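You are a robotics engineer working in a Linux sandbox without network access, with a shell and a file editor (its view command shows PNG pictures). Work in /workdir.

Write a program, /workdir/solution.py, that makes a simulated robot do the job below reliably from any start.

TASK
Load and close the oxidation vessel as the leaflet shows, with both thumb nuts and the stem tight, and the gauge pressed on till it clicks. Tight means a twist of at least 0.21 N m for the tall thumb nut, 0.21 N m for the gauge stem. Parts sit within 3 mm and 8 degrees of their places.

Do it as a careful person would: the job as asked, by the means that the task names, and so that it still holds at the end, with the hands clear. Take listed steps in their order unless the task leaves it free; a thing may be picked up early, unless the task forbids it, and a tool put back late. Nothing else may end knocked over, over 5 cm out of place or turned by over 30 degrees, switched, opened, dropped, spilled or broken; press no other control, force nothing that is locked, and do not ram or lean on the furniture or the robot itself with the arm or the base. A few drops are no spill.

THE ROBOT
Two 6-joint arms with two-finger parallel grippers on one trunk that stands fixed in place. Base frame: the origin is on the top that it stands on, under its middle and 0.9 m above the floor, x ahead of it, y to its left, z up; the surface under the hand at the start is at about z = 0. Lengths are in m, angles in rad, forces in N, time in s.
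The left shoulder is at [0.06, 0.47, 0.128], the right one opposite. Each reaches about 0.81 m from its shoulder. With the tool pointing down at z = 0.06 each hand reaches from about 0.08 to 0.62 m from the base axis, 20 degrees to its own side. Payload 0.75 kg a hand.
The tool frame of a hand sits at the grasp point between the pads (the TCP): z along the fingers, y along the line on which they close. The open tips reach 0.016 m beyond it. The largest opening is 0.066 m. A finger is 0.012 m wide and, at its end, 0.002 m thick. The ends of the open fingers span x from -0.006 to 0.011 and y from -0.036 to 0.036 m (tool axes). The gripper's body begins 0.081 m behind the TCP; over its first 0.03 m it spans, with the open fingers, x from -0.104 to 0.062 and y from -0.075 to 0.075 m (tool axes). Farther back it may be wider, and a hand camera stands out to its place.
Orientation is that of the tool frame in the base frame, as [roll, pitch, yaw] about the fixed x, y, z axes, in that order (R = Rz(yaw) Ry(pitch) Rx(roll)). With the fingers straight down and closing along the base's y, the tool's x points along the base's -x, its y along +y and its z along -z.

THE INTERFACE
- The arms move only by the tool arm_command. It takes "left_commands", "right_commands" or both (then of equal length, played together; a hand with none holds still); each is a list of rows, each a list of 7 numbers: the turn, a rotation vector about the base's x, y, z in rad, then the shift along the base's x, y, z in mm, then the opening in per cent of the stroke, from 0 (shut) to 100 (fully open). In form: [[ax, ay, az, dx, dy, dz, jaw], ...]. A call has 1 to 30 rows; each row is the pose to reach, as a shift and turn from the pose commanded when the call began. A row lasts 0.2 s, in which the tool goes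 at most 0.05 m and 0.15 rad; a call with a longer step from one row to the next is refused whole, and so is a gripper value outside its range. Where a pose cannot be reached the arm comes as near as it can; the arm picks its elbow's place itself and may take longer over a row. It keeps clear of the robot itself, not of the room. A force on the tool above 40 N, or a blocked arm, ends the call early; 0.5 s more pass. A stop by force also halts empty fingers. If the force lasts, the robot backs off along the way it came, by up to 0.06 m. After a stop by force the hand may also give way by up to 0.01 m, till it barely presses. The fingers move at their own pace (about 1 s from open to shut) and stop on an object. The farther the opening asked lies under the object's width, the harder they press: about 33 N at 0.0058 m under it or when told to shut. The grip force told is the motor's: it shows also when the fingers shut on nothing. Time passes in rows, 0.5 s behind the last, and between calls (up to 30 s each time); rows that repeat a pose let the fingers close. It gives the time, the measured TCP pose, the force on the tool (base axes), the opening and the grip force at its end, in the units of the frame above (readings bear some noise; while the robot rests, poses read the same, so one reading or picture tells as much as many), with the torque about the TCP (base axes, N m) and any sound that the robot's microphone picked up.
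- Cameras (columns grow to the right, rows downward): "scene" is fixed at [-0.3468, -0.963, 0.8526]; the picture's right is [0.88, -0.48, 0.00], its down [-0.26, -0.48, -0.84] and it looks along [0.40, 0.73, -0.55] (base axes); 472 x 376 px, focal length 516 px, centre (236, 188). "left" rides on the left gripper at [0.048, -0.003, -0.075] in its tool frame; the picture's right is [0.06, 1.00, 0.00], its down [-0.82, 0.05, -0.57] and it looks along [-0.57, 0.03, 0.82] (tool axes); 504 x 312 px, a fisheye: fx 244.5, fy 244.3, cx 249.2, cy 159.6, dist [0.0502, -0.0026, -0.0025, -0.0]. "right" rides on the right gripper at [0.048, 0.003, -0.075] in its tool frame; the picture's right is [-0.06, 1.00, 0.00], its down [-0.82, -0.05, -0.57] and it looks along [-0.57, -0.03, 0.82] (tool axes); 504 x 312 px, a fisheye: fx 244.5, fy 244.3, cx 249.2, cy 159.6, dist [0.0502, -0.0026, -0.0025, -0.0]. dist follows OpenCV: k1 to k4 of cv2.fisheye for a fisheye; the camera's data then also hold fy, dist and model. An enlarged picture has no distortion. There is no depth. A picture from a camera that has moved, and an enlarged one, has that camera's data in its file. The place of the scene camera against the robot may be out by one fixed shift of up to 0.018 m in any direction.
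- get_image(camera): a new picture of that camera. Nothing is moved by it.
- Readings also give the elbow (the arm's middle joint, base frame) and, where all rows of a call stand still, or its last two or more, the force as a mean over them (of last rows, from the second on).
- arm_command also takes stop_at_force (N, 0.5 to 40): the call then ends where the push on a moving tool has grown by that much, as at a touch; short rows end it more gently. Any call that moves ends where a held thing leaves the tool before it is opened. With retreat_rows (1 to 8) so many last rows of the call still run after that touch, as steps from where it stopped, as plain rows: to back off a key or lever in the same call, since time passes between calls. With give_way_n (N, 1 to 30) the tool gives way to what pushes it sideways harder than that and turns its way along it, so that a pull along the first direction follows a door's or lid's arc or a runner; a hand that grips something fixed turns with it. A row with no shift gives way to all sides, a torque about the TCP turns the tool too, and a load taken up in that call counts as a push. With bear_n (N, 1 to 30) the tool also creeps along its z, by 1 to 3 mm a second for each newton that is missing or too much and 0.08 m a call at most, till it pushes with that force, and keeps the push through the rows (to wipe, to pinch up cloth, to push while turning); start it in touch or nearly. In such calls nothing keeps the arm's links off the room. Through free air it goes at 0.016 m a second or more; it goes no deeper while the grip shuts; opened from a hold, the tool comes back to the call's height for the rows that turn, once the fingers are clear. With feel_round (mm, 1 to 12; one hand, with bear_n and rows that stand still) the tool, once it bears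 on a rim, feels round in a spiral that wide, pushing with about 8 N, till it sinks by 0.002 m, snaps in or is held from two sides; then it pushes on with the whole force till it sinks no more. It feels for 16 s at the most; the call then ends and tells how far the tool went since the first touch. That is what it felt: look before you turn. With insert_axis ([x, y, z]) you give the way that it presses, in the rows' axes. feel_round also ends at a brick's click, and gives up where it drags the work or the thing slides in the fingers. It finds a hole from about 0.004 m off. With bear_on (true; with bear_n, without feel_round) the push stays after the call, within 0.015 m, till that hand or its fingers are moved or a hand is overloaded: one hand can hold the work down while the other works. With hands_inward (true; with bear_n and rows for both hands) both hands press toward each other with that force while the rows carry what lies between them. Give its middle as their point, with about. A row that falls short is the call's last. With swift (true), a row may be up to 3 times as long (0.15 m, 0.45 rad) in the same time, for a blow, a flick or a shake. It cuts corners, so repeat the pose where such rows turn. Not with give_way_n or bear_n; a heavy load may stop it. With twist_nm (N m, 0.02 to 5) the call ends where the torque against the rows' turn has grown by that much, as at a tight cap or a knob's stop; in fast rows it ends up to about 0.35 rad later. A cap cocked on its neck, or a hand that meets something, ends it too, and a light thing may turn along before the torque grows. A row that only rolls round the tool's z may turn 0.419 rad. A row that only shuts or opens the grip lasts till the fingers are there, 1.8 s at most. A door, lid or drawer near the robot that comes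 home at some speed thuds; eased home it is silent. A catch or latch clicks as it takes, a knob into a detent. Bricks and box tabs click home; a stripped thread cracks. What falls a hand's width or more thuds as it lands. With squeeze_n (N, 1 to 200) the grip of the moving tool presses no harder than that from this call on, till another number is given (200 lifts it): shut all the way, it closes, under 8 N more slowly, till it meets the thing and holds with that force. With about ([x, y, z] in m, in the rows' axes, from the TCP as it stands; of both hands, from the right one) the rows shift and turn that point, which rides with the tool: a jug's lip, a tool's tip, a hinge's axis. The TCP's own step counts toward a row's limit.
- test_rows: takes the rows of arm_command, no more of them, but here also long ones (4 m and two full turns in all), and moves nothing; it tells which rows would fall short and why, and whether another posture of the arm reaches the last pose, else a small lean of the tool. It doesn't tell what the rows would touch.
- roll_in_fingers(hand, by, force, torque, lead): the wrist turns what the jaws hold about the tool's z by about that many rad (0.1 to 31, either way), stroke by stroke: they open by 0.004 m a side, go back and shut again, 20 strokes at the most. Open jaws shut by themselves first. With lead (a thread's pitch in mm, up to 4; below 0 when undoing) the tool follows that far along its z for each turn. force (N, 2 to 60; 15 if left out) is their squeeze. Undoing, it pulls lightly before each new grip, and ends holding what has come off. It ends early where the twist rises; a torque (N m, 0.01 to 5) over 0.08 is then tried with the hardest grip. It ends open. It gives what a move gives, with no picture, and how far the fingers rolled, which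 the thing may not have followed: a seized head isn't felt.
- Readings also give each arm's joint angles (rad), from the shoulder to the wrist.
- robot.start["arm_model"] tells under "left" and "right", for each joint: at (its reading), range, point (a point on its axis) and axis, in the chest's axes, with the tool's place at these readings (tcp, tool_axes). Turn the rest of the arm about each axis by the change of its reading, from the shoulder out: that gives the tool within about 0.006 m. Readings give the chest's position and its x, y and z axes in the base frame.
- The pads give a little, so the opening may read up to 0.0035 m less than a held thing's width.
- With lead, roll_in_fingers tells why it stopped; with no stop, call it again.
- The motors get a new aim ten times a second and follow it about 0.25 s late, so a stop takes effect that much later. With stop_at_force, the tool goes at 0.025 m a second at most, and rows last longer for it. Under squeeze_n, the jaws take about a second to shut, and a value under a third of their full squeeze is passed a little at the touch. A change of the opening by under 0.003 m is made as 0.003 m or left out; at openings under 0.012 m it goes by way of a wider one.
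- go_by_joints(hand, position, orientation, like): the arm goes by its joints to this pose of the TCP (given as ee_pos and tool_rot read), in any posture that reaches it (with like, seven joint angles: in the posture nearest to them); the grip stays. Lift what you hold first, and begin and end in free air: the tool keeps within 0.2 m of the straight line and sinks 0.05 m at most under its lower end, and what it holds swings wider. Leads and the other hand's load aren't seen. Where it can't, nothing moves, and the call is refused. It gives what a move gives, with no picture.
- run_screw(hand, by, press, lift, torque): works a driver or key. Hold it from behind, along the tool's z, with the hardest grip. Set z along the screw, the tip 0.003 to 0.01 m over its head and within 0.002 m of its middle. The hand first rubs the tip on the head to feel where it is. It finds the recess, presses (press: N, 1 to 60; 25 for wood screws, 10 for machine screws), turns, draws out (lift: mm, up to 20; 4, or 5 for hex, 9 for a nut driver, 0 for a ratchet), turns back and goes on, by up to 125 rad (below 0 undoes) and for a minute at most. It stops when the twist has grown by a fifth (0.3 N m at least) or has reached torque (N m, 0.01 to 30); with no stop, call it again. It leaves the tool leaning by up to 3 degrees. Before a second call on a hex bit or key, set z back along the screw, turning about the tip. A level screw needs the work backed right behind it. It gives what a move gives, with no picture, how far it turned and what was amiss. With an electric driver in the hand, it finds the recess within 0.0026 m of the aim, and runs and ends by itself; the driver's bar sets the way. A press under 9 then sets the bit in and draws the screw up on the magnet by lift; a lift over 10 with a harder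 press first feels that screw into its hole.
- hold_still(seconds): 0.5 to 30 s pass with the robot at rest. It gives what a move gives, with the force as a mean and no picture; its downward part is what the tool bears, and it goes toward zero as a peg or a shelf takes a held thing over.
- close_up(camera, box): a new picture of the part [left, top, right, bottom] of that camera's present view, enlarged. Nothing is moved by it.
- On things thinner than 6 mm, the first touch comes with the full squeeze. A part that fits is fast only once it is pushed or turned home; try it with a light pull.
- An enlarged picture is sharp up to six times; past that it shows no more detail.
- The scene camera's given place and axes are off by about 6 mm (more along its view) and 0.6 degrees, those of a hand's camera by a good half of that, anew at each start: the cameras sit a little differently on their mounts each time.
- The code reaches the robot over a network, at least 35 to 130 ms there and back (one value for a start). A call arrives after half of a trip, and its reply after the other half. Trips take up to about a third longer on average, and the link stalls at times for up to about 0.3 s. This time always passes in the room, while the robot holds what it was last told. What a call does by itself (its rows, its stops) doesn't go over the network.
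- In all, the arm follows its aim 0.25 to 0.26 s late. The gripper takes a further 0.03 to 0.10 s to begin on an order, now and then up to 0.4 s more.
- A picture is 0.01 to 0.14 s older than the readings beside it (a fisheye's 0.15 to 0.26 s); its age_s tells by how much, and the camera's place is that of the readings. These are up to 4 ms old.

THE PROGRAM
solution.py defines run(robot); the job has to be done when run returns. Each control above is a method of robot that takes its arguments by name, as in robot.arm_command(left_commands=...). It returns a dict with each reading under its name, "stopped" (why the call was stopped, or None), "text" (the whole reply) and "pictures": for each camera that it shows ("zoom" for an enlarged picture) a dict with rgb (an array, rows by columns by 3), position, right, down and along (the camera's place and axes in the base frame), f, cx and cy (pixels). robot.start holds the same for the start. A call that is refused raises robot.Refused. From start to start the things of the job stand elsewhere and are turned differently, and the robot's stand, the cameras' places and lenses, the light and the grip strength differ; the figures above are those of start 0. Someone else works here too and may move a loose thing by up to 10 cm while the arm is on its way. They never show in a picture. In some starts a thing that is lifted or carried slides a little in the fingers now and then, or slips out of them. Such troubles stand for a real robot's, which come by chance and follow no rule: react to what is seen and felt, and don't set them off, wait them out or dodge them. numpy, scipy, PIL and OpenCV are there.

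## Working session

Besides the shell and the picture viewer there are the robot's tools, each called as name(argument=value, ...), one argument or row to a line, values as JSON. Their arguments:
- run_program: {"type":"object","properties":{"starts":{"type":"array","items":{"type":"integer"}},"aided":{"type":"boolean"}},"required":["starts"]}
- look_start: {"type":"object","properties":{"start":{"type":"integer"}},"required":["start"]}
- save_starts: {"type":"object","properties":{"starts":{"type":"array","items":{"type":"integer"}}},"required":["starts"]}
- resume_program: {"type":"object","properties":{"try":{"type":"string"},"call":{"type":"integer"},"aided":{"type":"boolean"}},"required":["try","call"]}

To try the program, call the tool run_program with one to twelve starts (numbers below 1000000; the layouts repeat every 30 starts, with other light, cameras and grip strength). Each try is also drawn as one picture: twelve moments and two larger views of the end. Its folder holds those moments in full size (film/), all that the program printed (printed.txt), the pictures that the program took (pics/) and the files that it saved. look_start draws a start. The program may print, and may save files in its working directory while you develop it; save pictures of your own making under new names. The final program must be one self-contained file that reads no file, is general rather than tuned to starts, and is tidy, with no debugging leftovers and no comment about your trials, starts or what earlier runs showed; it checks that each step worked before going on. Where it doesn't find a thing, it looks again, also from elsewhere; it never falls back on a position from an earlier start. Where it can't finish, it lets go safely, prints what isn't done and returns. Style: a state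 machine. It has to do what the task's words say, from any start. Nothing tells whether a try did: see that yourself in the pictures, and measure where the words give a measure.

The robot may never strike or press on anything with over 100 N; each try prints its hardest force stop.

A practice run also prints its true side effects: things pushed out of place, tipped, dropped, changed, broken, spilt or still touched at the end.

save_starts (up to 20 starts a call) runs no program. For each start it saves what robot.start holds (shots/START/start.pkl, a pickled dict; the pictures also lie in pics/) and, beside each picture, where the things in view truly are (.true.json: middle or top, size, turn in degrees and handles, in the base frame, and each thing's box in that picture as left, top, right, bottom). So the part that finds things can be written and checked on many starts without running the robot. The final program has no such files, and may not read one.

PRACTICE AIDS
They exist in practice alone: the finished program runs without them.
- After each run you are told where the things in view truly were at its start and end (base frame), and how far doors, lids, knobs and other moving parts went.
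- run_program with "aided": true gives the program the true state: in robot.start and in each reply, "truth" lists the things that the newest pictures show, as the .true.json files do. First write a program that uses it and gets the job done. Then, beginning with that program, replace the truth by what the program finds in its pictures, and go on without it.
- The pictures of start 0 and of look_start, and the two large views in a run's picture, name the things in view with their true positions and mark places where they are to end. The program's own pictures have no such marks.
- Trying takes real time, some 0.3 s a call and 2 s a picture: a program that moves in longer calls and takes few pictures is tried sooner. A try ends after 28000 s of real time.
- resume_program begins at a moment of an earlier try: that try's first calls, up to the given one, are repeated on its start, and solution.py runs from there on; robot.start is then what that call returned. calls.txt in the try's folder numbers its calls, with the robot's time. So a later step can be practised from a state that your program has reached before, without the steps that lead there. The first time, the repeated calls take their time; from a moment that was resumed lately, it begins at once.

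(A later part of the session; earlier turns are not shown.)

```bash
cd /workdir; cat src/30_arm.py src/40_room.py src/45_parts.py
```

```text
# --------------------------------------------------------------------- arm

TOOL = np.array([[0.0, 0, 1], [0, 1, 0], [-1, 0, 0]])
LOWEST = np.array([-2.9, 0.22, 0.38, -1.9, 0.3, -2.88])
HIGHEST = np.array([2.9, 2.6, 2.75, 1.9, 2.13, 2.88])
PLAY = np.array([6, 11, 6, 3.5, 3.5, 8]) * 0.001
TIP = np.array([0, 0, 15.5]) * MM


class Linkage:
    """Kinematics: heading, shoulder, elbow, forearm roll, wrist pitch, wrist roll."""

    def __init__(self, model, chest):
        points = np.array(model["point"])
        self.shoulder = points[1] + chest
        self.upper = np.linalg.norm(points[3] - points[1])
        self.fore = np.linalg.norm(points[5] - points[3])
        self.hand = np.linalg.norm(model["tcp"] - points[5])

    def elbow(self, q):
        return self.shoulder + self.upper * turn(q[0] * UP) @ [np.cos(q[1]), 0, np.sin(q[1])]

    def pose(self, q):
        R = turn(q[0] * UP) @ turn([0, q[2] - q[1], 0])
        wrist = self.elbow(q) + self.fore * R[:, 0]
        R = R @ turn([q[3], 0, 0]) @ turn([0, q[4], 0]) @ turn([q[5], 0, 0]) @ TOOL
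        return Pose(wrist + self.hand * R[:, 2], R)

    def joints(self, pose):
        w = pose.p - self.hand * pose.axis - self.shoulder
        a, b = self.upper, self.fore
        bend = np.arccos(np.clip((w @ w - a * a - b * b) / (2 * a * b), -1, 1))
        heading = np.arctan2(w[1], w[0])
        lift = np.arctan2(w[2], np.hypot(w[0], w[1])) + np.arctan2(b * np.sin(bend), a + b * np.cos(bend))
        M = (turn(heading * UP) @ turn([0, bend - lift, 0])).T @ pose.R @ TOOL.T
        return np.array([heading, lift, bend, np.arctan2(M[1, 0], -M[2, 0]),
                         np.arccos(np.clip(M[0, 0], -1, 1)), np.arctan2(M[0, 1], M[0, 2])])


def finger_points(opening, levels):
    """Corners of both fingers' cross-sections at the given z of the tool frame."""
    back = (15.5 * MM - np.array(levels) * MM)[:, None]
    section = np.array([[8.6, 0], [3.8, 0], [-1.1, 0], [-1.1, 2.1], [3.8, 2.1], [8.6, 2.1]]) * MM
    growth = np.array([[0.2, 0.1], [0, 0.1], [-0.36, 0.1], [-0.3, 0.42], [0, 0.42], [0.2, 0.42]])
    x, y = (section + back[..., None] * growth).reshape(-1, 2).T
    z = np.repeat(np.array(levels) * MM, len(section))
    return [np.c_[x, side * (y + opening / 2), z] for side in (1, -1)]


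def box_points(xs, ys, zs):
    sides = [np.linspace(a, b, 2 + int((b - a) / 22)) * MM for a, b in (xs, ys, zs)]
    return np.array(list(itertools.product(*sides)))


HAND_BODY = np.vstack([box_points((-21, 21), (-75, 75), (-100, -80)), box_points((-30, 28), (-75, 75), (-112, -106)),
                       box_points((40, 64), (-14, 14), (-95, -68)), box_points((-104, -40), (-26, 26), (-150, -98)),
                       box_points((-35, 35), (-35, 35), (-230, -120))])


def told_camera(picture):
    axes = np.array([picture["right"], picture["down"], picture["along"]]).T
    return Pose(picture["position"], Rotation.from_matrix(axes).as_matrix())


class Trouble(Exception):
    """A step cannot go on as planned."""


class Arm:
    """One arm with its gripper and camera. All poses are true ones, as far as calibrated."""

    def __init__(self, robot, side):
        self.robot, self.side, self.sign = robot, side, 1 if side == "left" else -1
        self.links = Linkage(robot.start["arm_model"][side], robot.start["chest position"])
        self.clicked = False
        self.read(robot.start)
        self.lens = {key: robot.start["pictures"][side][key] for key in ("f", "cx", "cy", "dist")}
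        self.mount = self.told_mount = Pose(np.array([47.9, -2.85 * self.sign, -74.3]) * MM, Rotation.from_euler(
            "xyz", [-0.6125, 0.0007, np.pi / 2 - 0.06 * self.sign]).as_matrix())
        self.errors = np.zeros(9)
        self.aim, self.slack = self.q, np.zeros(6)
        self.jaw = 100.0

    def read(self, reply):
        self.reply = reply
        turned = Rotation.from_euler("xyz", reply[self.side + "_tool_rot"]).as_matrix()
        self.q = self.links.joints(Pose(reply[self.side + "_ee_pos"], turned))
        self.opening = reply[self.side + "_grip_width"]
        self.clicked |= any(sound in (reply.get("heard") or "") for sound in ("snap", "click"))

    @property
    def pose(self):
        return self.links.pose(self.q + self.errors[:6])

    @property
    def aimed(self):
        """Where the tool would be if nothing held it back."""
        return self.links.pose(self.aim + self.errors[:6])

    def camera(self, q, errors):
        """The camera's pose, given the errors of the joint readings and of its mount's angles."""
        return self.links.pose(q + errors[:6]) @ self.mount.moved(0, errors[6:])

    def joints(self, pose):
        return self.links.joints(pose) - self.errors[:6]

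    def reaches(self, pose, spare=0.0):
        q = self.joints(pose)
        return bool(np.all((q > LOWEST + spare) & (q < HIGHEST - spare)))

    def nearest(self, pose):
        """The pose itself, or one next to it that the joints allow. Where it is too far, the hand leans."""
        hinge = unit(np.cross(pose.p - self.links.shoulder, UP))
        for lean in np.arange(0, 0.9, 0.01):
            q = self.joints(pose.moved(0, lean * hinge))
            if q[2] > LOWEST[2] and q[4] < HIGHEST[4]:
                break
        return self.links.pose(np.clip(q, LOWEST - 0.04, HIGHEST + 0.04) + self.errors[:6])

    def path(self, start, goal, step, spin, straight=True):
        """Poses from start to goal, along a straight line or as if the joints moved evenly."""
        a, b = self.links.joints(start), self.links.joints(goal)
        marks = [self.links.pose(q) for q in np.linspace(a, b, 5)]
        count = 1 + int(4 * max(max(np.linalg.norm(y.p - x.p) / step, np.linalg.norm(turn_vector(y.R @ x.R.T)) / spin)
                                for x, y in zip(marks, marks[1:])))
        shares = np.arange(1, count + 1) / count
        poses = [self.links.pose(a + (b - a) * t) for t in shares]
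        if not straight:
            return poses
        spun = turn_vector(goal.R @ start.R.T)
        steady = np.linalg.norm(spun) < 0.2 and abs(b[5] - a[5]) < 3
        return [Pose(start.p + (goal.p - start.p) * t, turn(spun * t) @ start.R if steady else pose.R)
                for t, pose in zip(shares, poses)]

    def order(self, q):
        """What the motors must be told for the joints to rest at q, against weight and friction."""
        forearm = np.cos(q[2] - q[1])
        return q + PLAY * self.slack + [0, 0.024 * np.cos(q[1]) + 0.006 * forearm, -0.01 * forearm, 0, 0, 0]

    def send(self, orders, **options):
        """Sends joint orders as rows, the first being the one in force; False if the robot stopped early."""
        here, *poses = map(self.links.pose, orders)
        rows = [[*turn_vector(pose.R @ here.R.T).tolist(), *((pose.p - here.p) / MM).tolist(), self.jaw]
                for pose in poses]
        self.read(self.robot.arm_command(**{self.side + "_commands": rows}, **options))
        if self.reply["stopped"]:
            self.aim = self.q
        return not self.reply["stopped"]

    def follow(self, poses, trust=1.0, rest=0, **options):
        """Runs through the poses; False if the robot stopped early.

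        trust is the share of the final miss that later moves make up for: none where the tool may touch.
        """
        orders = [self.order(self.aim)]
        for q in map(self.joints, poses):
            self.slack, self.aim = np.clip(self.slack + (q - self.aim) / 0.003, -1, 1), q
            a, b = self.links.pose(orders[-1]), self.links.pose(self.order(q))
            parts = 1 + int(max(np.linalg.norm(b.p - a.p) / 0.047, np.linalg.norm(turn_vector(b.R @ a.R.T)) / 0.138))
            orders += list(np.linspace(orders[-1], self.order(q), parts + 1)[1:])
        orders += orders[-1:] * rest
        if not all(self.send(orders[first:first + 31], **options) for first in range(0, len(orders) - 1, 30)):
            return False
        self.aim = self.aim + trust * (self.q - self.aim)
        return True

    def move(self, goal, speed=0.15, **options):
        return self.follow(self.path(self.aimed, goal, 0.2 * speed, 0.125), **options)

    def lead_in(self, goal):
        """The last poses before a goal. Coming the same way each time, the joints stick the same way."""
        back = 0.012 * UP + 0.007 * unit(np.cross(UP, goal.p - self.links.shoulder))
        return [self.nearest(goal.moved(back * share)) for share in (1, 1, 0.93, 0.8, 0.62, 0.42, 0.23, 0.08)] + [goal]

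    def approach(self, goal, within, tries=4, point=(0, 0, 0)):
        """Backs off a little and comes down on the goal, till a point of the tool is right over its place."""
        poses = self.lead_in(goal)
        for k in range(tries):
            self.follow(self.path(self.aimed, poses[0], 0.01, 0.1)[:-1] + poses, 1 / (1 + k), rest=1)
            miss = goal.at(point) - self.pose.at(point)
            log("   approach", miss * 1000)
            if np.linalg.norm(miss * [1, 1, 0.12]) < within * (1 + 0.15 * k):
                break

    def push(self, shift, speed=0.04, rest=1, **options):
        """Moves on from where the tool aims, expecting a touch."""
        return self.move(self.aimed.moved(shift), speed, trust=0, rest=rest, **options)

    def back_off(self, distance, way=None):
        """Draws the hand back along its fingers, or along the given way."""
        tool = self.pose
        self.aim = self.q
        self.move(self.nearest(tool.moved(distance * (-tool.axis if way is None else way))), 0.08, rest=1)

    def spin(self, angle, step=0.4, **options):
        """Rolls the wrist; gives how far it has turned."""
        start, axis = self.q[5], self.links.pose(self.order(self.aim)).axis
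        rows = [[*(axis * part).tolist(), 0, 0, 0, self.jaw] for part in np.linspace(0, angle, 2 + int(abs(angle) / step))]
        self.read(self.robot.arm_command(**{self.side + "_commands": rows[1:]}, **options))
        self.aim, self.slack[5] = np.r_[self.aim[:5], self.q[5]], np.sign(angle)
        return self.q[5] - start

    @property
    def twist(self):
        """The torque with which the fingers turn a thing, the wrist's own friction included."""
        return -self.pose.axis @ self.reply[self.side + "_moment"]

    def bear(self, force, rows):
        """Presses straight down with a force."""
        self.send([self.aim] * (1 + rows), bear_n=force, insert_axis=[0, 0, -1])
        self.aim = self.q

    def open_to(self, width, **options):
        self.jaw = float(np.clip((width + 0.7 * MM) / (0.68 * MM), 0, 100)) if width > 0 else 0.0
        self.send([self.aim] * 2, **options)

    def snap(self, box):
        """An enlarged picture, with the joint readings and the opening that go with it."""
        picture = self.robot.close_up(camera=self.side, box=[int(edge) for edge in box])["pictures"]["zoom"]
        self.q = self.links.joints(told_camera(picture) @ self.told_mount.inverse())
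        return picture, self.q, self.opening

    def view(self, shot):
        picture, q, opening = shot
        tool = self.links.pose(q + self.errors[:6])
        fingers = [tool.at(points) for points in finger_points(opening - 1 * MM, (16, -45))]
        return View(picture, self.camera(q, self.errors), fingers)

    def box_round(self, points, margin):
        """The square of the camera's picture that holds the points."""
        v = self.camera(self.q, self.errors).local(points)
        aside = np.hypot(v[:, 0], v[:, 1]) + 1e-9
        angle = np.arctan2(aside, v[:, 2])
        bent = self.lens["f"] * angle * (1 + self.lens["dist"][0] * angle ** 2)
        pixels = np.clip([self.lens["cx"], self.lens["cy"]] + v[:, :2] * (bent / aside)[:, None], 0, [504, 312])
        half = np.clip(np.ptp(pixels, axis=0).max() / 2 + self.lens["f"] * margin / np.linalg.norm(v, axis=1).min(),
                       42, 130)
        x, y = np.clip((pixels.min(0) + pixels.max(0)) / 2, half, np.array([504, 312]) - half)
        return x - half, y - half, x + half, y + half

    def look(self, points, margin=0.008):
        return self.view(self.snap(self.box_round(points, margin)))

    def find_camera(self, shots):
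        """Sets the camera's place on the hand by the outline of the finger tips, which all shots share."""
        picture, _, opening = shots[0]
        picture = dict(picture, rgb=np.percentile([shot[0]["rgb"] for shot in shots], 75, axis=0))
        corners = np.array([[8.6, 0, 15.5], [-1.1, 0, 15.5], [-12.4, 3.05, -15.8], [8.6, 2.06, 15.5], [15, 15.3, -15.8]])
        corners = corners * MM + [0, opening / 2, 0]
        points, along = [], []
        for side in ([1, 1, 1], [1, -1, 1]):
            for a, b, count, first, last in ((0, 1, 8, 0.15, 0.85), (1, 2, 14, 0.06, 0.7), (3, 4, 14, 0.06, 0.45)):
                way = corners[b] - corners[a]
                points += [(corners[a] + way * t) * side for t in np.linspace(first, last, count)]
                along += [way * side] * count
        points, along, view, shift = np.array(points), np.array(along), View(picture, self.mount), np.zeros(3)
        for reach in (40, 25, 12, 6, 3, 3):
            pixels = view.pixel(points - shift)
            way = unit(view.pixel(points - shift + 0.01 * along) - pixels)
            normal = np.c_[way[:, 1], -way[:, 0]]
            inside = np.repeat(pixels.reshape(2, -1, 2).mean(1), len(pixels) // 2, 0)
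            normal *= np.sign(((pixels - inside) * normal).sum(1))[:, None]
            offset, clear = nearest_edges(view, pixels, normal, np.zeros(len(pixels)), np.ones(len(pixels)), reach)
            found = pixels + normal * offset[:, None]
            best = least_squares(lambda s: ((view.pixel(points - s * MM) - found) * normal).sum(1) * clear,
                                 shift / MM, loss="cauchy", f_scale=reach / 4)
            shift = best.x * MM
        if np.mean((abs(best.fun) < 1.5) & (clear > 0.5)) < 0.6:
            raise Trouble("the %s camera does not show the finger tips" % self.side)
        self.mount = self.mount.moved(shift)
# -------------------------------------------------------------------- room

TRUNK = Shape(body(PLAIN, 0, 0, 55, 0, 55, 100, 0, 100),
              *[body(PLAIN, 0, z, 32, z, 32, z + 60, 0, z + 60, at=(30 - 0.3 * z, 0)) for z in range(100, 600, 60)])
ARM_BASE = Shape(body(PLAIN, 0, 0, 102, 0, 102, 10, 95, 10, 95, 80, 80, 80, 80, 175, 0, 175))
BOARD_TOP = 0.008
TALLEST_PART = 0.084
TALLEST = 0.275
SIGHT = 0.36


class Thing:
    """A shape and where it is believed to be."""

    def __init__(self, name, shape, pose=None, seated=False):
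        self.name, self.shape, self.pose, self.seated = name, shape, pose, seated

    @property
    def middle(self):
        return self.pose.at(self.shape.middle)

    @property
    def skin(self):
        return self.pose.at(self.shape.skin())


class Board(Thing):
    """A flat board. Its shape is what stands on it: posts given as place, radius and height."""

    def __init__(self, name, length, width, *posts):
        super().__init__(name, Shape(*[body(CLEAR, 0, 0, r, 0, r, z, 0, z, at=(x, 0)) for x, r, z in posts]))
        self.half = np.array([length, width, 0]) * MM / 2

    def outside(self, points):
        return (abs(self.pose.local(points)) - self.half)[:, :2].max(1)


class Room:
    """What the arms must keep clear of, and the search for poses and ways that do."""

    def __init__(self, arms):
        self.boards = [Board("rib board", 190, 76, (-60, 7, 14), (10, 7, 14), (60, 7, 14)),
                       Board("peg board", 220, 60, (-90, 3.5, 21), (-38, 3.5, 21), (12, 7, 14), (72, 12.5, 21))]
        self.things = [Thing("trunk", TRUNK, Pose()), *self.boards]
        self.things += [Thing("arm base", ARM_BASE, Pose(arm.links.shoulder * [1, 1, 0])) for arm in arms]
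        self.leaflet = None

    def beside_boards(self, points):
        return np.min([np.ones(len(points))] + [board.outside(points) for board in self.boards if board.pose], 0)

    def floor(self, points):
        """The height of the table or the board under each point."""
        return BOARD_TOP * (self.beside_boards(points) < 0.002)

    def distance(self, points, ignore=()):
        """How far each point is from all that stands on the table."""
        if self.leaflet is None:
            return points[:, 2] - TALLEST
        ahead, aside, _ = self.leaflet.local(points).T
        gap = np.max([ahead - 0.008, abs(aside) - 0.225, points[:, 2] - TALLEST], 0)
        for thing in self.things:
            if thing.pose and thing not in ignore:
                near = np.linalg.norm(points - thing.middle, axis=1) < thing.shape.size + 0.08
                if near.any():
                    gap[near] = np.minimum(gap[near], thing.shape.distance(thing.pose.local(points[near])))
        return gap

    def clearance(self, arm, pose, opening, load=None, ignore=(), floor=None):
        """The narrowest gap round the arm. Its larger parts are given more room, its fingers may go low."""
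        forearm = np.linspace(arm.links.elbow(arm.links.joints(pose)), pose.p - arm.links.hand * pose.axis, 8)
        fine = np.vstack(finger_points(opening, (15.5, 9, 2, -6, -16, -28, -42, -60)) + ([] if load is None else [load]))
        spare = np.r_[np.zeros(len(fine)), np.full(len(HAND_BODY), 0.006), np.full(len(forearm), 0.05)]
        points = np.vstack([pose.at(np.vstack([fine, HAND_BODY])), forearm])
        height = points[:, 2] - (self.floor(points) if floor is None else floor)
        height[:len(fine)] = 3 * height[:len(fine)] + 0.006
        return (np.minimum(self.distance(points, ignore), height) - spare).min()

    def way(self, arm, start, goal, load=None, ignore=()):
        """The legs of a clear way from start to goal. Away from both it leads over any part, wherever that may be."""
        ends = [(end.p, self.clearance(arm, end, arm.opening, load, ignore) - 0.002) for end in (start, goal)]

        def clear(pose, margin):
            away = min(np.linalg.norm((pose.p - end)[:2]) for end, _ in ends) > 0.05
            return (self.clearance(arm, pose, arm.opening, load, ignore, TALLEST_PART if away else None)
                    > min(margin, *[gap + 10 * margin * np.linalg.norm(pose.p - end) for end, gap in ends]))

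        ways = [[(start, goal, straight)] for straight in (True, False)]
        for height, pull in itertools.product(np.arange(0.08, 0.44, 0.035), (0, 0.04, 0.1)):
            a, b = (arm.nearest(end.moved(max(height - end.p[2], 0) * UP
                                          + pull * unit((arm.links.shoulder - end.p) * [1, 1, 0])))
                    for end in (start, goal))
            ways.append([(start, a, True), (a, b, False), (b, goal, True)])
        for margin, legs in itertools.product((0.015, 0.005, 0.0), ways):
            poses = [pose for a, b, straight in legs for pose in arm.path(a, b, 0.02, 0.25, straight)]
            if all(arm.reaches(pose, -0.07) for pose in poses) and all(clear(pose, margin) for pose in poses):
                log("way", margin, len(legs), legs[0][1].p[2]) if margin < 0.01 else None
                return [(a, b, straight) for a, b, straight in legs
                        if len(legs) == 1 or not straight or np.linalg.norm(b.p - a.p) > 1e-4]
        raise Trouble("there is no clear way for the %s arm" % arm.side)

    def go(self, arm, goal, load=None, ignore=(), speed=0.2, exact=False):
        last = arm.lead_in(goal) if exact else [goal]
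        poses = [pose for a, b, straight in self.way(arm, arm.aimed, last[0], load, ignore)
                 for pose in arm.path(a, b, 0.2 * speed, 0.13, straight)]
        if not arm.follow(poses + last[1:], rest=1):
            raise Trouble("the %s arm was stopped: %s" % (arm.side, arm.reply["stopped"]))

    def outlooks(self, arm, point, distance):
        """Free poses from which the camera sees the point, each with the slant of that view."""
        sight = np.array([-np.sin(SIGHT), 0, np.cos(SIGHT)])
        for yaw, tilt, roll in itertools.product(np.arange(12) * np.pi / 6, (-0.6, -0.3, 0, 0.2, 0.4, 0.6, 0.85),
                                                 (0, -0.35, 0.35)):
            R = hand_turn(yaw, tilt, roll)
            pose = Pose(point - R @ (arm.mount.p + distance * sight), R)
            if arm.reaches(pose, 0.08) and self.clearance(arm, pose, 0.066, floor=TALLEST_PART) > 0.02:
                yield pose, np.arccos(-(R @ sight)[2])

    def look_down(self, arm, point, distances):
        """Takes the camera to where it sees the point from above."""
        choices = [(slant + 0.1 * abs(arm.joints(pose) - arm.q).max() + 0.2 * k, pose)
                   for k, distance in enumerate(distances) for pose, slant in self.outlooks(arm, point, distance)]
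        if not choices:
            raise Trouble("the %s camera cannot get over [%.2f, %.2f]" % (arm.side, *point[:2]))
        self.go(arm, min(choices, key=lambda choice: choice[0])[1])

    def park(self, arm):
        self.go(arm, Pose(arm.links.shoulder * [1, 1, 0] + [0.24, 0, 0.33], hand_turn(0, -0.2)))
# ------------------------------------------------------------------- parts

def resting(shape, degrees, headings=1, level=0):
    """Poses of a shape that leans so far, its middle over the origin and its lowest point at that level."""
    R = turn([0, np.radians(degrees), 0]) @ turn(np.pi / 2 * UP)
    lowest = ((shape.skin() - shape.middle) @ R[2]).min()
    return [upright((level * MM - lowest) * UP, 2 * np.pi * k / headings) @ Pose(-R @ shape.middle, R)
            for k in range(headings)]


class Kind:
    """A kind of part, and how it is found, held and seated. Lengths are given in millimetres.

    sure: the least score at which a search counts it as found.
    grips: a width to span, its height on the part, and how far behind the finger tips it is held.
    The first grip is the one to seat it with. ends: a grip along its axis, for when it lies in a tight place.
    squeeze: in newtons. room: how much wider the fingers open.
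    wall: a ring is held by its wall, so far from its middle.
    seat: the height of its bottom on its base. entry: the height at which it first meets it.
    over: it is carried to so far above its entry.
    drop: it is let go so far above its seat. thread: it is screwed down by so much, in so many turns.
    touch: a grip that only sets the finger tips on its top. forces: what they then press with, in newtons.
    ribs: the places along its board where a flat part may lie. Off them it takes its last grip.
    leans: the degrees by which it may lean when it does not stand. It can be laid down at the first.
    """

    def __init__(self, shape, sure, grips, squeeze, seat, entry, over=12, ends=(), room=16, wall=0, drop=0,
                 thread=0, turns=0, touch=None, forces=(), ribs=(), leans=()):
        self.shape, self.sure, self.grips, self.ends, self.squeeze = shape, sure, grips, ends, squeeze
        self.ribs, self.turns, self.touch, self.forces = np.array(ribs) * MM, turns, touch, forces
        self.seat, self.entry, self.hover, self.room, self.wall, self.drop, self.thread = (
            np.array([seat, entry, entry - seat + over, room, wall, drop, thread]) * MM)
        self.standing = resting(shape, 0, 16 if shape is HEAD else 1, 16 * bool(ribs))[:8]
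        self.lying = resting(shape, leans[0], 14) if leans else []
        self.fallen = [pose for lean in leans for pose in resting(shape, lean, 14 if lean < 180 else 1)]
        self.fallen += [resting(shape, 0, level=level)[0] for level in (0, 8) if ribs]


# The most distinct come first: what has been found is left out of the search for the rest.
KINDS = {
    "coil": Kind(COIL, 0.42, [(37.6, 71, 4)], 6, seat=3, entry=84, drop=15, leans=[90]),
    "ring": Kind(RING, 0.42, [(5.7, 2, 1.5)], 12, seat=-13, entry=9,
                 over=20, room=12, wall=26.6, drop=23.5, touch=(51, 3, 0), forces=[5], ribs=[-60]),
    "cover": Kind(COVER, 0.42, [(15, 14, 3), (46, 6, 3)], 12, seat=80.8, entry=84, leans=[66, 153, 180]),
    "gauge": Kind(GAUGE, 0.38, [(52, 29, 6)], 200, seat=50, entry=61,
                  touch=(0, 38.5, 0), forces=[16, 23, 30], leans=[90, 41, 180]),
    "head": Kind(HEAD, 0.3, [(56, 26, 10)], 200, seat=92, entry=110, over=20, leans=[96]),
    "nut": Kind(NUT, 0.3, [(27.8, 34, 4)], 200, seat=102, entry=110, thread=7.3, turns=5.85,
                ends=[(40, 20, 3)], leans=[84, 60, 110, 180]),
    "stem": Kind(STEM, 0.3, [(27.6, 10, 4), (18.5, 54, 4)], 200, seat=42, entry=50, thread=6, turns=4,
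                 ends=[(16, 8, -7)], leans=[95, 75, 115, 180]),
    "washer": Kind(WASHER, 0.45, [(20, 1, 3.5), (20, 1, 2.3)], 20, seat=100, entry=110, drop=3.5, ribs=[10, 60]),
    "gasket": Kind(GASKET, 0.27, [(24, 1, 3.5), (24, 1, 2.3)], 20, seat=40, entry=50, drop=3.5, ribs=[12]),
    "spring": Kind(SPRING, 0.3, [(22.4, 11, 4)], 6, seat=9, entry=17, leans=[90]),
    "liner": Kind(LINER, 0.22, [(46, 78, 6)], 12, seat=20, entry=88, leans=[90]),
}


class Hold(Pose):
    """The tool's pose in a part's frame.

    What is to be spun is held on the wrist's axis, all else mid-pad. Tilted finger tips press with their lower corner.
    """

    def __init__(self, kind, grip, yaw, tilt, firm=False):
        self.grip, self.tilt = grip, tilt
        self.width, level, deep = np.array(grip) * MM
        self.centre, self.opening, wall = level * UP, min(self.width + kind.room, 0.066), kind.wall
        R = hand_turn(yaw, 0, tilt) if grip in kind.ends else hand_turn(yaw, tilt)
        pad = 1 * MM if kind.thread and not tilt and not firm else 3.5 * MM
        if grip == kind.touch:
            self.opening, wall, pad = self.width, 0, pad - 4.8 * MM * np.sign(tilt)
        super().__init__(self.centre - R @ [pad, wall, 15.5 * MM - deep], R)


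class Part(Thing):
    """A loose part. It goes on its base, so many millimetres along the line of the studs."""

    def __init__(self, name, base, aside=0):
        super().__init__(name, KINDS[name].shape)
        self.kind, self.base, self.aside = KINDS[name], base, aside * MM
        self.last_seen = None
        self.rib_heading = None
        self.in_hand = None
        self.turns_left = self.kind.turns
        self.passes_left = 2 if self.kind.thread else int(name == "gauge")
        self.failures = []
        self.rests = 0

    def on_rib(self, pose):
        return self.rib_heading is not None and bool(0.012 < pose.p[2] < 0.024)

    def seat(self, base=None, height=0.0):
        """Its place on its base, which may be given another pose than the believed one."""
        base = base or (self.base.pose if self.base.seated else self.base.seat())
        return base @ Pose([self.aside, 0, self.kind.seat + height])
```

```bash
cd /workdir; cat src/50_survey.py src/55_find.py src/60_scene.py
```

```text
# ------------------------------------------------------------------ survey

WIDE = (130, 0, 370, 240)


def calibrate(sightings, arms, vessel):
    """Sets the arms' errors so that all sightings agree on one upright vessel; gives its pose."""
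    top = [0, 0, 0.07]
    doubt = np.tile([0.03, 0.02, 0.02, 0.05, 0.05, 0.05, 0.006, 0.006, 0.006], len(arms))

    def misses(x):
        place, errors = upright([x[0], x[1], 0], x[2]), dict(zip(arms, x[3:].reshape(-1, 9)))
        out = [x[3:] / doubt]
        for arm, q, seen, blur in sightings:
            pose = arm.camera(q, errors[arm]) @ seen
            out += [(pose.at(top) - place.at(top)) / (blur * MM), turn_vector(pose.R @ place.R.T) / (blur * 0.008)]
        return np.concatenate(out)

    x = least_squares(misses, np.r_[vessel.p[:2], vessel.yaw, np.ravel([arm.errors for arm in arms])],
                      loss="soft_l1", x_scale=0.01).x
    for arm, errors in zip(arms, x[3:].reshape(-1, 9)):
        arm.errors = errors
    return upright([x[0], x[1], 0], x[2])
# ----------------------------------------------------------------- finding

LEAFLET_LEAN = 0.52
LEAFLET_ROWS = np.array([8, 96, 184, 272]) * MM
LEAFLET_COLUMNS = [(-202, 8, 272), (-121, 8, 272), (-40, 8, 272), (40, 96, 272), (81, 8, 96), (121, 96, 272), (202, 8, 272)]


def support(views, points, along, dark_left=0):
    """How clearly the views show an edge through each point; bare table counts against it."""
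    total = np.zeros(points.shape[:-1], np.float32)
    for view in views:
        pixels = view.pixel(points)
        seen = view.sees(pixels)
        x, y = unit(view.pixel((points + MM * along)[seen]) - pixels[seen]).T
        column, row = (pixels[seen] / 3).astype(int).T + BORDER
        maps = view.edge_maps(3)[row, column]
        total[seen] += (maps[:, 0] * (y * y - x * x) - maps[:, 1] * 2 * x * y - 0.08
                        + 2 * dark_left * (maps[:, 5] * x - maps[:, 4] * y))
    return total


def find_leaflet(views, vessel):
    """The leaflet's pose: x out of its face, y along its foot. Its printed grid shows where it is."""
    def face(x, yaw):
        return Pose([x, vessel.p[1], 0], turn((np.pi + yaw) * UP) @ turn([0, -LEAFLET_LEAN, 0]))

    faces = [face(x, yaw) for x in vessel.p[0] + np.arange(0.1, 0.4, 0.004) for yaw in np.arange(-0.5, 0.5, 0.02)]
    rows = np.array(list(itertools.product([0], np.arange(-0.4, 0.3, 0.025), LEAFLET_ROWS[:3]))) * [1, -1, 1]
    scores = support(views, np.array([pose.at(rows) for pose in faces]), np.array([pose.R[None, :, 1] for pose in faces]))
    grid = [([0, y, z], [0, 1, 0]) for y in np.arange(-0.2, 0.21, 0.02) for z in LEAFLET_ROWS]
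    grid += [([0, y * MM, z * MM], [0, 0, 1]) for y, low, high in LEAFLET_COLUMNS for z in range(low + 5, high, 10)]
    points, along = np.array(grid).transpose(1, 0, 2)
    poses = [faces[k] @ Pose([0, y, 0]) for k in np.argsort(-np.maximum(scores, 0).sum(1))[:25]
             for y in np.arange(-0.3, 0.4, 0.004)]
    scores = support(views, np.array([pose.at(points) for pose in poses]), np.array([along @ pose.R.T for pose in poses]))
    log("leaflet", scores.sum(1).max())
    return poses[scores.sum(1).argmax()]


def find_board(views, board, part):
    """The pose of the dark board on one of whose ribs the part lies, or None."""
    corners = board.half * [[1, 1, 0], [-1, 1, 0], [-1, -1, 0], [1, -1, 0], [1, 1, 0]]
    sides = [(a + (b - a) * t, unit(b - a)) for a, b in zip(corners, corners[1:])
             for t in np.arange(0.005, np.linalg.norm(b - a), 0.01) / np.linalg.norm(b - a)]
    points, along = np.array(sides).transpose(1, 0, 2)
    poses = [upright([*part.middle[:2], 0], yaw) @ Pose([-rib, 0, 0])
             for rib in part.kind.ribs for yaw in np.arange(0, 2 * np.pi, 0.04)]
    shifts = np.array(list(itertools.product((-0.005, 0, 0.005), (-0.005, 0, 0.005), [BOARD_TOP])))[:, None, None]
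    points, along = np.array([pose.at(points) for pose in poses]), np.array([along @ pose.R.T for pose in poses])
    scores = sum(support([view], points + shifts, along, 1).sum(2).max(0) for view in views
                 if view.sees(view.pixel(part.middle + 0.03 * np.vstack([np.eye(3), -np.eye(3)]))).any())
    log("board", board.name, np.max(scores))
    return poses[np.argmax(scores)] if np.max(scores) > 15 else None


def search(view, shape, rests, keep=3):
    """The likeliest poses of a shape, in any of its resting ones, wherever the view shows more than bare table."""
    busy = np.linalg.norm(view.edge_maps(2)[BORDER:-BORDER, BORDER:-BORDER, :2], axis=2) > 0.3
    if shape.warm_share > 0.2:
        busy &= view.paint[::2, ::2, 1] > 0.15
    starts = []
    for row, column in np.argwhere(busy.reshape(6, 42, 6, 42).sum((1, 3)) > 12):
        place = np.array([column, row]) * 84.0 + 42
        for rest in rests if view.ray(place)[2] < -0.4 else ():
            middle = rest.at(shape.middle)
            seen = Outline(view, shape, rest.moved(view.on_level(place, middle[2]) - middle), (), 6.0, margin=44)
            if len(seen.pixels) >= 10:
                shift, score = seen.best_shift(view, 44)
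                starts.append((score, rest.moved(view.on_level(place + shift, middle[2]) - middle)))
    chosen = []
    for score, pose in sorted(starts, key=lambda start: -start[0]):
        if len(chosen) < keep and all(np.linalg.norm(pose.at(shape.middle) - other.at(shape.middle)) > 0.02
                                      for other in chosen):
            chosen.append(pose)
    return chosen


def true_heading(shape, poses):
    """The heading at which a two-eared shape best matches the views, given where each one shows it."""
    yaws = np.arange(0, np.pi, 0.05)
    scores = [sum(Outline(view, shape, pose @ upright([0, 0, 0], yaw - pose.yaw), (), 6.0).best_shift(view, 3)[1]
                  for view, pose in poses.items()) for yaw in yaws]
    return yaws[np.argmax(scores)]


def judge(views, shape, pose, others):
    """How surely the views show the shape near this pose, where they put it, and where each one does."""
    doubt = spread((0.009, 0.009, 0.005), (0.12, 0.12, 0.3) if pose.lean > 0.3 else (0.02, 0.02, 0.2))
    shares, scores, poses = [], [], {}
    for view in views:
        share = view.sees(view.pixel(pose.at(shape.skin()))).mean()
        if share > 0.6:
            found = fit(view, shape, [pose], doubt, others, tries=1)
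            if found.count > 0.5 * len(Outline(view, shape, found.pose).pixels):
                shares.append(share ** 3)
                scores.append(found.quality * likeness(view, shape, found.pose, others))
                poses[view] = found.pose
    if not shares:
        return 0.0, pose, poses
    weights = np.multiply(shares, np.power(scores, 3)) + 1e-9
    best = list(poses.values())[weights.argmax()]
    middle = np.average([one.at(shape.middle) for one in poses.values()], 0, weights)
    return np.dot(shares, scores) / (sum(shares) + 0.2), best.moved(middle - best.at(shape.middle)), poses
# ------------------------------------------------------------------- scene

ROUND = np.vstack([np.eye(3), -np.eye(3)])


class Scene(Room):
    """The room with the vessel and its parts, and the looks that keep track of them."""

    def __init__(self, arms):
        super().__init__(arms)
        self.arms = arms
        self.vessel = Thing("vessel", VESSEL, seated=True)
        self.sightings = []
        self.empty_places = []
        self.seen = None
        liner, head = Part("liner", self.vessel), Part("head", self.vessel)
        cover, stem = Part("cover", liner), Part("stem", head)
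        self.parts = [liner, Part("coil", liner), cover, Part("spring", cover), Part("ring", cover), head,
                      *[Part(name, self.vessel, x) for name in ("washer", "nut") for x in (STUD, -STUD)],
                      Part("gasket", head), stem, Part("gauge", stem)]
        self.things += [self.vessel] + self.parts

    def stack(self, without=None):
        """The vessel and all that is seated on it, as one shape."""
        shape = VESSEL
        for part in self.parts:
            if part.seated and part is not without and part.name != "coil":
                shape = shape.plus(part.shape, self.vessel.pose.inverse() @ part.pose)
        return shape

    def sight_vessel(self, arm, shot, blur):
        """Adds a picture of the vessel to the calibration; False if it does not show it well."""
        view, known = arm.view(shot), sum(sighting[0] is arm for sighting in self.sightings)
        found = fit(view, VESSEL, [self.vessel.pose], spread(0.03 / (1 + known) ** 0.6, 0.06), tries=8)
        if found.quality < 0.48 or found.count < 200:
            return False
        self.sightings.append((arm, shot[1], view.camera.inverse() @ found.pose, blur))
        self.vessel.pose = calibrate(self.sightings, self.arms, self.vessel.pose)
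        return True

    def find_vessel(self, shots):
        rests, fits = resting(VESSEL, 0, 12)[:6], []
        for arm, shot in shots:
            view = arm.view(shot)
            for pose in search(view, VESSEL, rests, keep=1):
                found = fit(view, VESSEL, [pose], spread(0.02, (0.06, 0.06, 0.2)), tries=2)
                if found.count > 100 and np.linalg.norm(found.pose.p[:2]) > 0.12:
                    fits.append((found.quality * min(found.count, 300), found.pose, view, arm, shot))
        fits.sort(key=lambda entry: -entry[0])
        for _, pose, _, arm, shot in fits:
            if not self.sightings:
                same = {view: other for _, other, view, _, _ in fits if np.linalg.norm(other.p - pose.p) < 0.09}
                self.vessel.pose = pose @ upright([0, 0, 0], true_heading(VESSEL, same) - pose.yaw)
            if np.linalg.norm(pose.p - self.vessel.pose.p) < 0.09:
                self.sight_vessel(arm, shot, 2.5)
        if not self.sightings:
            raise Trouble("the vessel is not to be seen")

    def locate(self, parts, shots, fallen=False):
        """Looks for the parts in the shots and sets the poses of those that it finds."""
        views, stack = [arm.view(shot) for arm, shot in shots], [(self.stack(), self.vessel.pose)]
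        for view in views:
            view.hide(self.leaflet.at(list(itertools.product([0], (-0.215, 0.215), (0, 0.31)))))
            for part in self.parts:
                if part.pose and not part.seated:
                    view.hide(part.skin)
        for name, kind in KINDS.items():
            wanted = [part for part in parts if part.name == name]
            rests = kind.standing + (kind.fallen if fallen else kind.lying if kind.thread else [])
            for part, (score, pose, each) in zip(wanted, self.candidates(views, kind, rests, stack) if wanted else ()):
                if name == "head" and pose.lean < 0.3:
                    pose = upright(pose.p, true_heading(HEAD, each))
                part.pose = part.last_seen = pose
                log("located", name, round(score, 2), part.middle, np.degrees(pose.lean).round())
                if len(kind.ribs):
                    self.find_ribs([arm.view(shot) for arm, shot in shots], part)
                for view in views:
                    view.hide(each.get(view, pose).at(kind.shape.skin()))

    def candidates(self, views, kind, rests, others):
        """The places where the views surely show a part of this kind, the surest first."""
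        shape, tried = kind.shape, []
        for view in views:
            for pose in search(view, shape, rests):
                middle = pose.at(shape.middle)
                known = any(np.linalg.norm(middle - other.at(shape.middle)) < 0.012
                            and (score > 0.5 or np.linalg.norm(other.R - pose.R) < 0.3) for score, other, _ in tried)
                if (not known and abs(middle[1] - self.vessel.pose.p[1]) < 0.52 and likeness(view, shape, pose) > 0.1
                        and self.distance(middle[None], self.boards)[0] > 0):
                    found = judge(views, shape, pose, others)
                    tried.append(judge(views, shape, found[1], others) if found[0] > 0.6 * kind.sure else found)
        sure = []
        for score, pose, each in sorted(tried, key=lambda found: -found[0]):
            middle = pose.at(shape.middle)
            score *= 0.7 ** sum(its is kind and np.linalg.norm(middle - place) < 0.02 for its, place in self.empty_places)
            if score > kind.sure and all(np.linalg.norm((middle - other.at(shape.middle))[:2]) > 1.9 * shape.radius
                                         for _, other, _ in sure):
                sure.append((score, pose, each))
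        log("  candidates", [round(found[0], 2) for found in sorted(tried, key=lambda found: -found[0])[:6]])
        return sure

    def find_ribs(self, views, part):
        """Finds the board that a flat part lies on, and so the way its rib runs."""
        board = self.boards[part.name == "gasket"]
        pose = find_board(views, board, part)
        part.rib_heading = pose and pose.yaw + np.pi / 2
        board.pose = pose or board.pose

    def hiding(self, part):
        """The things near a part that may hide some of it."""
        return [(thing.shape, thing.pose) for thing in [self.vessel] + self.parts if thing is not part and thing.pose
                and np.linalg.norm(thing.middle - part.middle) < thing.shape.size + part.shape.size + 0.03]

    def as_seen(self, pose):
        """A place on the vessel, by the latest sight of the vessel."""
        return self.seen @ self.vessel.pose.inverse() @ pose

    def sight(self, arm, part, doubt):
        """Fits a resting part again; gives its pose as seen from where the hand is."""
        if part.seated:
            self.inspect(arm, part, min(doubt, 4 * MM))
            return self.as_seen(part.pose)
        view, others, shape = arm.look(part.skin, 0.006 + 2.5 * doubt), self.hiding(part), part.shape

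        def near(pose):
            lean = 0.012 if pose.lean < 0.1 else 0.03 + 5 * doubt
            return spread((doubt, doubt, 1.5 * MM + 0.25 * doubt), (lean, lean, 0.02 + 10 * doubt))

        rests = part.kind.standing + part.kind.fallen if doubt > 5 * MM else []
        found = fit_anyhow(view, shape, part.pose, near(part.pose),
                           [part.pose] + [rest.moved(part.middle * [1, 1, 0]) for rest in rests],
                           spread((doubt + 2 * MM, doubt + 2 * MM, 5 * MM), 0.15), others)
        if found.quality < 0.24:
            self.empty_places.append((part.kind, part.middle))
            part.pose = None
            raise Trouble("the %s is not where it was" % part.name)
        part.pose = part.last_seen = found.pose
        return found.pose

    def sight_held(self, arm, part, view, others=()):
        """Fits the held part; it may have slid and swivelled between the pads."""
        tool = arm.pose
        held, grip = tool @ part.in_hand, tool.at([3.5 * MM, 0, 12 * MM])
        found = fit_anyhow(view, part.shape, held, spread((1.2 * MM, 0.5 * MM, 1.2 * MM), (0.015, 0.03, 0.03), tool.R),
                           [held.moved(0, swivel * tool.R[:, 1], grip) for swivel in (0, -0.2, 0.2, -0.45, 0.45)],
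                           spread((5 * MM, 0.7 * MM, 5 * MM), (0.03, 0.12, 0.03), tool.R), others)
        if found.quality < 0.22:
            raise Trouble("the %s is not seen in the hand" % part.name)
        part.in_hand = tool.inverse() @ found.pose

    def sight_both(self, arm, part, doubt):
        """Fits the held part and the vessel in one picture; gives the pose of the part's base as seen from here."""
        held, stack = arm.pose @ part.in_hand, self.stack()
        entry = part.seat(height=part.kind.entry - part.kind.seat)
        view = arm.look(np.vstack([held.at(part.shape.skin()), entry.at(0.035 * ROUND)]))
        self.sight_held(arm, part, view, [(stack, self.seen)])
        found = fit(view, stack, [self.seen], spread((doubt, doubt, min(doubt, 2.5 * MM)), 0.01),
                    [(part.shape, arm.pose @ part.in_hand)])
        if found.quality < 0.22:
            raise Trouble("the vessel is not seen under the %s" % part.name)
        self.seen = found.pose
        return self.as_seen(part.base.pose)

    def inspect(self, arm, part, doubt):
        """Takes a picture of the part's seat, and fits the vessel in it."""
        seat = self.as_seen(part.seat())
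        view = arm.look(seat.at(np.vstack([part.shape.skin(), 0.035 * ROUND])))
        self.seen = fit(view, self.stack(part), [self.seen], spread(doubt, 0.01), [(part.shape, seat)]).pose
        return view

    def off_seat(self, view, part):
        """How a part lies against its seat, or None if the view does not show it there."""
        seat, others = self.as_seen(part.seat()), [(self.stack(part), self.seen)]
        found = fit_anyhow(view, part.shape, seat, spread((MM, MM, 1.5 * MM + part.kind.thread / 2), 0.02),
                           [seat], spread((2.5 * MM, 2.5 * MM, 6 * MM), (0.12, 0.12, 0.03)), others)
        alike = part.name == "washer" or likeness(view, part.shape, found.pose, others) > 0.25
        log("inspect", part.name, found.quality, alike, seat.local(found.pose.p) * 1000, np.degrees(found.pose.lean))
        return seat.inverse() @ found.pose if alike and found.quality > part.kind.plain else None

    def shows(self, view, part):
        """Whether most of a seated part is open to the view."""
        seat = self.as_seen(part.seat())
        open_edges = Outline(view, part.shape, seat, [(self.stack(part), self.seen)]).pixels
        return len(open_edges) > 0.6 * len(Outline(view, part.shape, seat, margin=2000).pixels) + 12
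```

```bash
cd /workdir; cat src/70_plan.py
```

```text
# ---------------------------------------------------------------- planning

Move = collections.namedtuple("Move", "score arm hold rest", defaults=(0.0, None, None, None))
TILTS = np.radians([0, -15, 15, -30, -45])


def best(moves):
    return max(moves, key=lambda move: move.score, default=Move())


def both_ways(*degrees):
    return sorted({sign * np.radians(angle) for angle in degrees for sign in (1, -1)})


def chain(*eases):
    return 0.7 * min(eases) + 0.3 * np.mean(eases) if min(eases) > 0 else 0.0


class Planner:
    """Plans the next move of one part: an arm, a hold and, unless it goes to its seat, a rest on the table."""

    def __init__(self, scene, part, busy):
        self.scene, self.part, self.kind, self.busy = scene, part, part.kind, busy
        self.standing = functools.cache(self.standing)

    def ease(self, arm, tool, opening, ignore, back):
        """How well a pose and the way into it suit the arm; at zero or below they do not."""
        poses = [tool.moved(back * t) for t in (0, 0.3, 1)]
        if not all(arm.reaches(pose) for pose in poses):
            return -1.0
        gap = min(self.scene.clearance(arm, pose, min(opening, 0.066), None, ignore) for pose in poses)
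        q = arm.joints(tool)
        free = 0.4 + min(np.min([q - LOWEST, HIGHEST - q]), 0.6)
        return min(gap / 0.012, 1.0) * free * min(q[2] / 0.7, 1.0) if gap > 0 else gap

    def on_table(self, arm, pose, hold):
        tool, ignore = pose @ hold, [self.part] + self.scene.boards * self.part.on_rib(pose)
        return self.ease(arm, tool, hold.opening, ignore, -0.06 * tool.axis)

    def yaws(self, pose, grip, tilt):
        """The yaws of the holds that suit the part as it rests, each with its merit; the plainest comes first."""
        if pose.lean > 0.5:
            low, fingers = pose.R.T @ -UP, Hold(self.kind, grip, 0, tilt).axis
            level = np.arctan2(low[1], low[0]) - np.arctan2(fingers[1], fingers[0])
            return [(level + roll, 1 - 0.8 * abs(roll)) for roll in (0, 0.3, -0.3, 0.55, -0.55)]
        if self.part.name == "head":
            middle, aside = np.pi / 2, 0.45
        elif self.part.on_rib(pose):
            middle, aside = self.part.rib_heading - pose.yaw, 0.22
        else:
            return [(k * np.pi / 12, 1) for k in range(24)]
        return [(middle + flip + k * aside, 1 - 0.1 * abs(k)) for flip in (0, np.pi) for k in (0, 1, -1)]

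    def takes(self, pose, tilts, grips, count=None):
        """The easiest way to take the part from that pose, for each arm, grip and tilt that allow one."""
        for arm, grip, tilt in itertools.product(self.scene.arms, grips, tilts):
            holds = [(merit, Hold(self.kind, grip, yaw, tilt)) for yaw, merit in self.yaws(pose, grip, tilt)[:count]]
            move = best(Move(merit * self.on_table(arm, pose, hold), arm, hold) for merit, hold in holds)
            if move.score > 0:
                yield move

    def placing(self, arm, hold, in_hand=None):
        """The best way to put the part in: its seat, turned about its axis."""
        part, kind, moves = self.part, self.kind, []
        ignore = [part, part.base]
        if part.name in ("liner", "coil", "cover", "spring", "ring"):
            ignore += [self.scene.vessel] + [other for other in self.scene.parts if other.seated]
        count = 2 if part.name == "head" or part.name == "ring" and part.seated else 24
        for k in range(count):
            seat = (part.pose if part.seated else part.seat()).moved(0, UP * 2 * np.pi * k / count)
            tool = seat @ (in_hand.inverse() if in_hand else hold)
            ease = self.ease(arm, tool.up(kind.drop + 0.004), hold.width + 0.01, ignore,
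                             (kind.entry - kind.seat - kind.drop + 0.002) * UP)
            if kind.thread:
                ease *= 1 - 0.15 * (arm.joints(tool)[5] + 2.3)
            moves.append(Move(ease, arm, hold, seat))
        return best(moves)

    def seating(self, pose):
        """The best way to take the part from that pose straight to its seat; the camera must see past it."""
        found, grips = Move(), self.kind.grips[:1] if self.kind.thread or self.part.on_rib(pose) else self.kind.grips[-1:]
        for tilt in [0] if self.kind.thread else TILTS:
            if found.score < 0.5:
                found = best([found] + [
                    Move(chain(take, self.placing(arm, hold).score) * (1 - 0.45 * abs(tilt)) * self.liking(arm), arm, hold)
                    for take, arm, hold, _ in self.takes(pose, [tilt], grips)])
        return found

    def liking(self, arm):
        return 1.0 if arm is self.busy else 0.93

    def spots(self):
        """Free places on the table from which the part can be seated, with their worth."""
        scene, part, spots = self.scene, self.part, []
        grid = np.array(list(itertools.product(np.arange(0.14, 0.5, 0.025), np.arange(-0.3, 0.34, 0.025), [0])))
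        grid[:, 1] += scene.vessel.pose.p[1]
        gap = np.min([scene.distance(grid + height * UP, [part]) for height in (0.005, 0.04, 0.085)]
                     + [scene.beside_boards(grid) + 0.01], 0)
        able = [arm for arm in scene.arms if self.placing(arm, Hold(self.kind, self.kind.grips[0], 0, 0)).score > 0]
        reach = np.min([np.linalg.norm((grid - arm.links.shoulder)[:, :2], axis=1) for arm in able or scene.arms], 0)
        handy = (6 * np.minimum(gap, 0.085) - 0.9 * np.linalg.norm(grid - part.middle, axis=1)
                 - 8 * np.maximum(abs(reach - 0.39) - 0.12, 0))
        for k in np.argsort(-handy):
            if (len(spots) < 16 and gap[k] > 0.025 + part.shape.radius
                    and all(np.linalg.norm(grid[k] - spot) > 0.04 for spot in spots)):
                spots.append(grid[k])
        worths = [self.seating(upright(spot)).score * (1 - 0.01 * rank) for rank, spot in enumerate(spots)]
        return [(worth, spot) for worth, spot in zip(worths, spots) if worth > 0]

    def standing(self, arm, grip, tilt):
        """The best way to stand the part on a free spot, as a pose of the tool."""
        hold, found = Hold(self.kind, grip, 0, tilt), Move()
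        for worth, spot in self.spots:
            if chain(worth, 1) > found.score + 0.05:
                found = best([found] + [Move(chain(worth, self.on_table(arm, pose, hold)), arm, hold, pose @ hold)
                                        for pose in (upright(spot, k * np.pi / 6) for k in range(12))])
        return found

    def righting(self, pose, count=None):
        """The best way to take the part from that pose and stand it on a free spot."""
        moves, tilts = [], both_ways(36, 44, 52, 60, 70) if pose.lean > 1 else both_ways(0, 20, 40)
        for take, arm, hold, _ in self.takes(pose, tilts, self.kind.grips, count):
            put = self.standing(arm, hold.grip, hold.tilt)
            if put.score > 0:
                score = chain(take, put.score) * self.liking(arm) * (1 - 0.3 * abs(abs(hold.tilt) - pose.lean / 2))
                moves.append(Move(score, arm, hold, put.rest @ hold.inverse()))
        return best(moves)

    def relaying(self, pose):
        """The best way to lay the part down where and how it can be stood up next."""
        rests, found = [rest.moved(spot) for _, spot in self.spots for rest in self.kind.lying], Move()
        worth = functools.cache(lambda rest: self.righting(rest, 1).score)
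        takes = [*self.takes(pose, both_ways(45, 60, 75, 90, 105, 120, 135), self.kind.grips),
                 *self.takes(pose, both_ways(90), self.kind.ends)]
        for take, arm, hold, _ in sorted(takes, key=lambda move: -move.score):
            level = Hold(self.kind, hold.grip, self.yaws(self.kind.lying[0], hold.grip, hold.tilt)[0][0], hold.tilt)
            merit = self.liking(arm) * (0.6 - 0.1 * abs(abs(hold.tilt) - pose.lean) - 0.1 * (hold.grip in self.kind.ends))
            for rest in rests:
                enough = (found.score + 0.03) / merit
                put = self.on_table(arm, rest, level) if chain(take, 1, 1) > enough else 0
                if chain(take, put, 1) > enough:
                    found = best([found, Move(merit * chain(take, put, worth(rest)), arm, hold, rest @ level @ hold.inverse())])
        return found

    def finishing(self):
        """The best way to get the fingers to the part on its seat, to tighten or to press it."""
        kind, moves = self.kind, []
        grip = kind.touch or kind.grips[0]
        for arm, tilt in itertools.product(self.scene.arms, TILTS if self.part.name == "gauge" else [0]):
            score, _, _, seat = self.placing(arm, Hold(kind, grip, 0, tilt))
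            if score > 0:
                moves.append(Move(score * self.liking(arm) * (1 - 0.45 * abs(tilt)), arm,
                                  Hold(kind, grip, seat.yaw - self.part.pose.yaw, tilt, firm=True)))
        return best(moves)

    def next_move(self):
        if self.part.seated:
            return self.finishing()
        move = self.seating(self.part.pose)
        if move.score <= 0.3 * (self.part.rests == 0):
            other = self.righting(self.part.pose)
            if other.score < 0.4 and self.kind.lying:
                other = best([other, self.relaying(self.part.pose)])
            move = other if 0.6 * other.score > move.score else move
        return move
```

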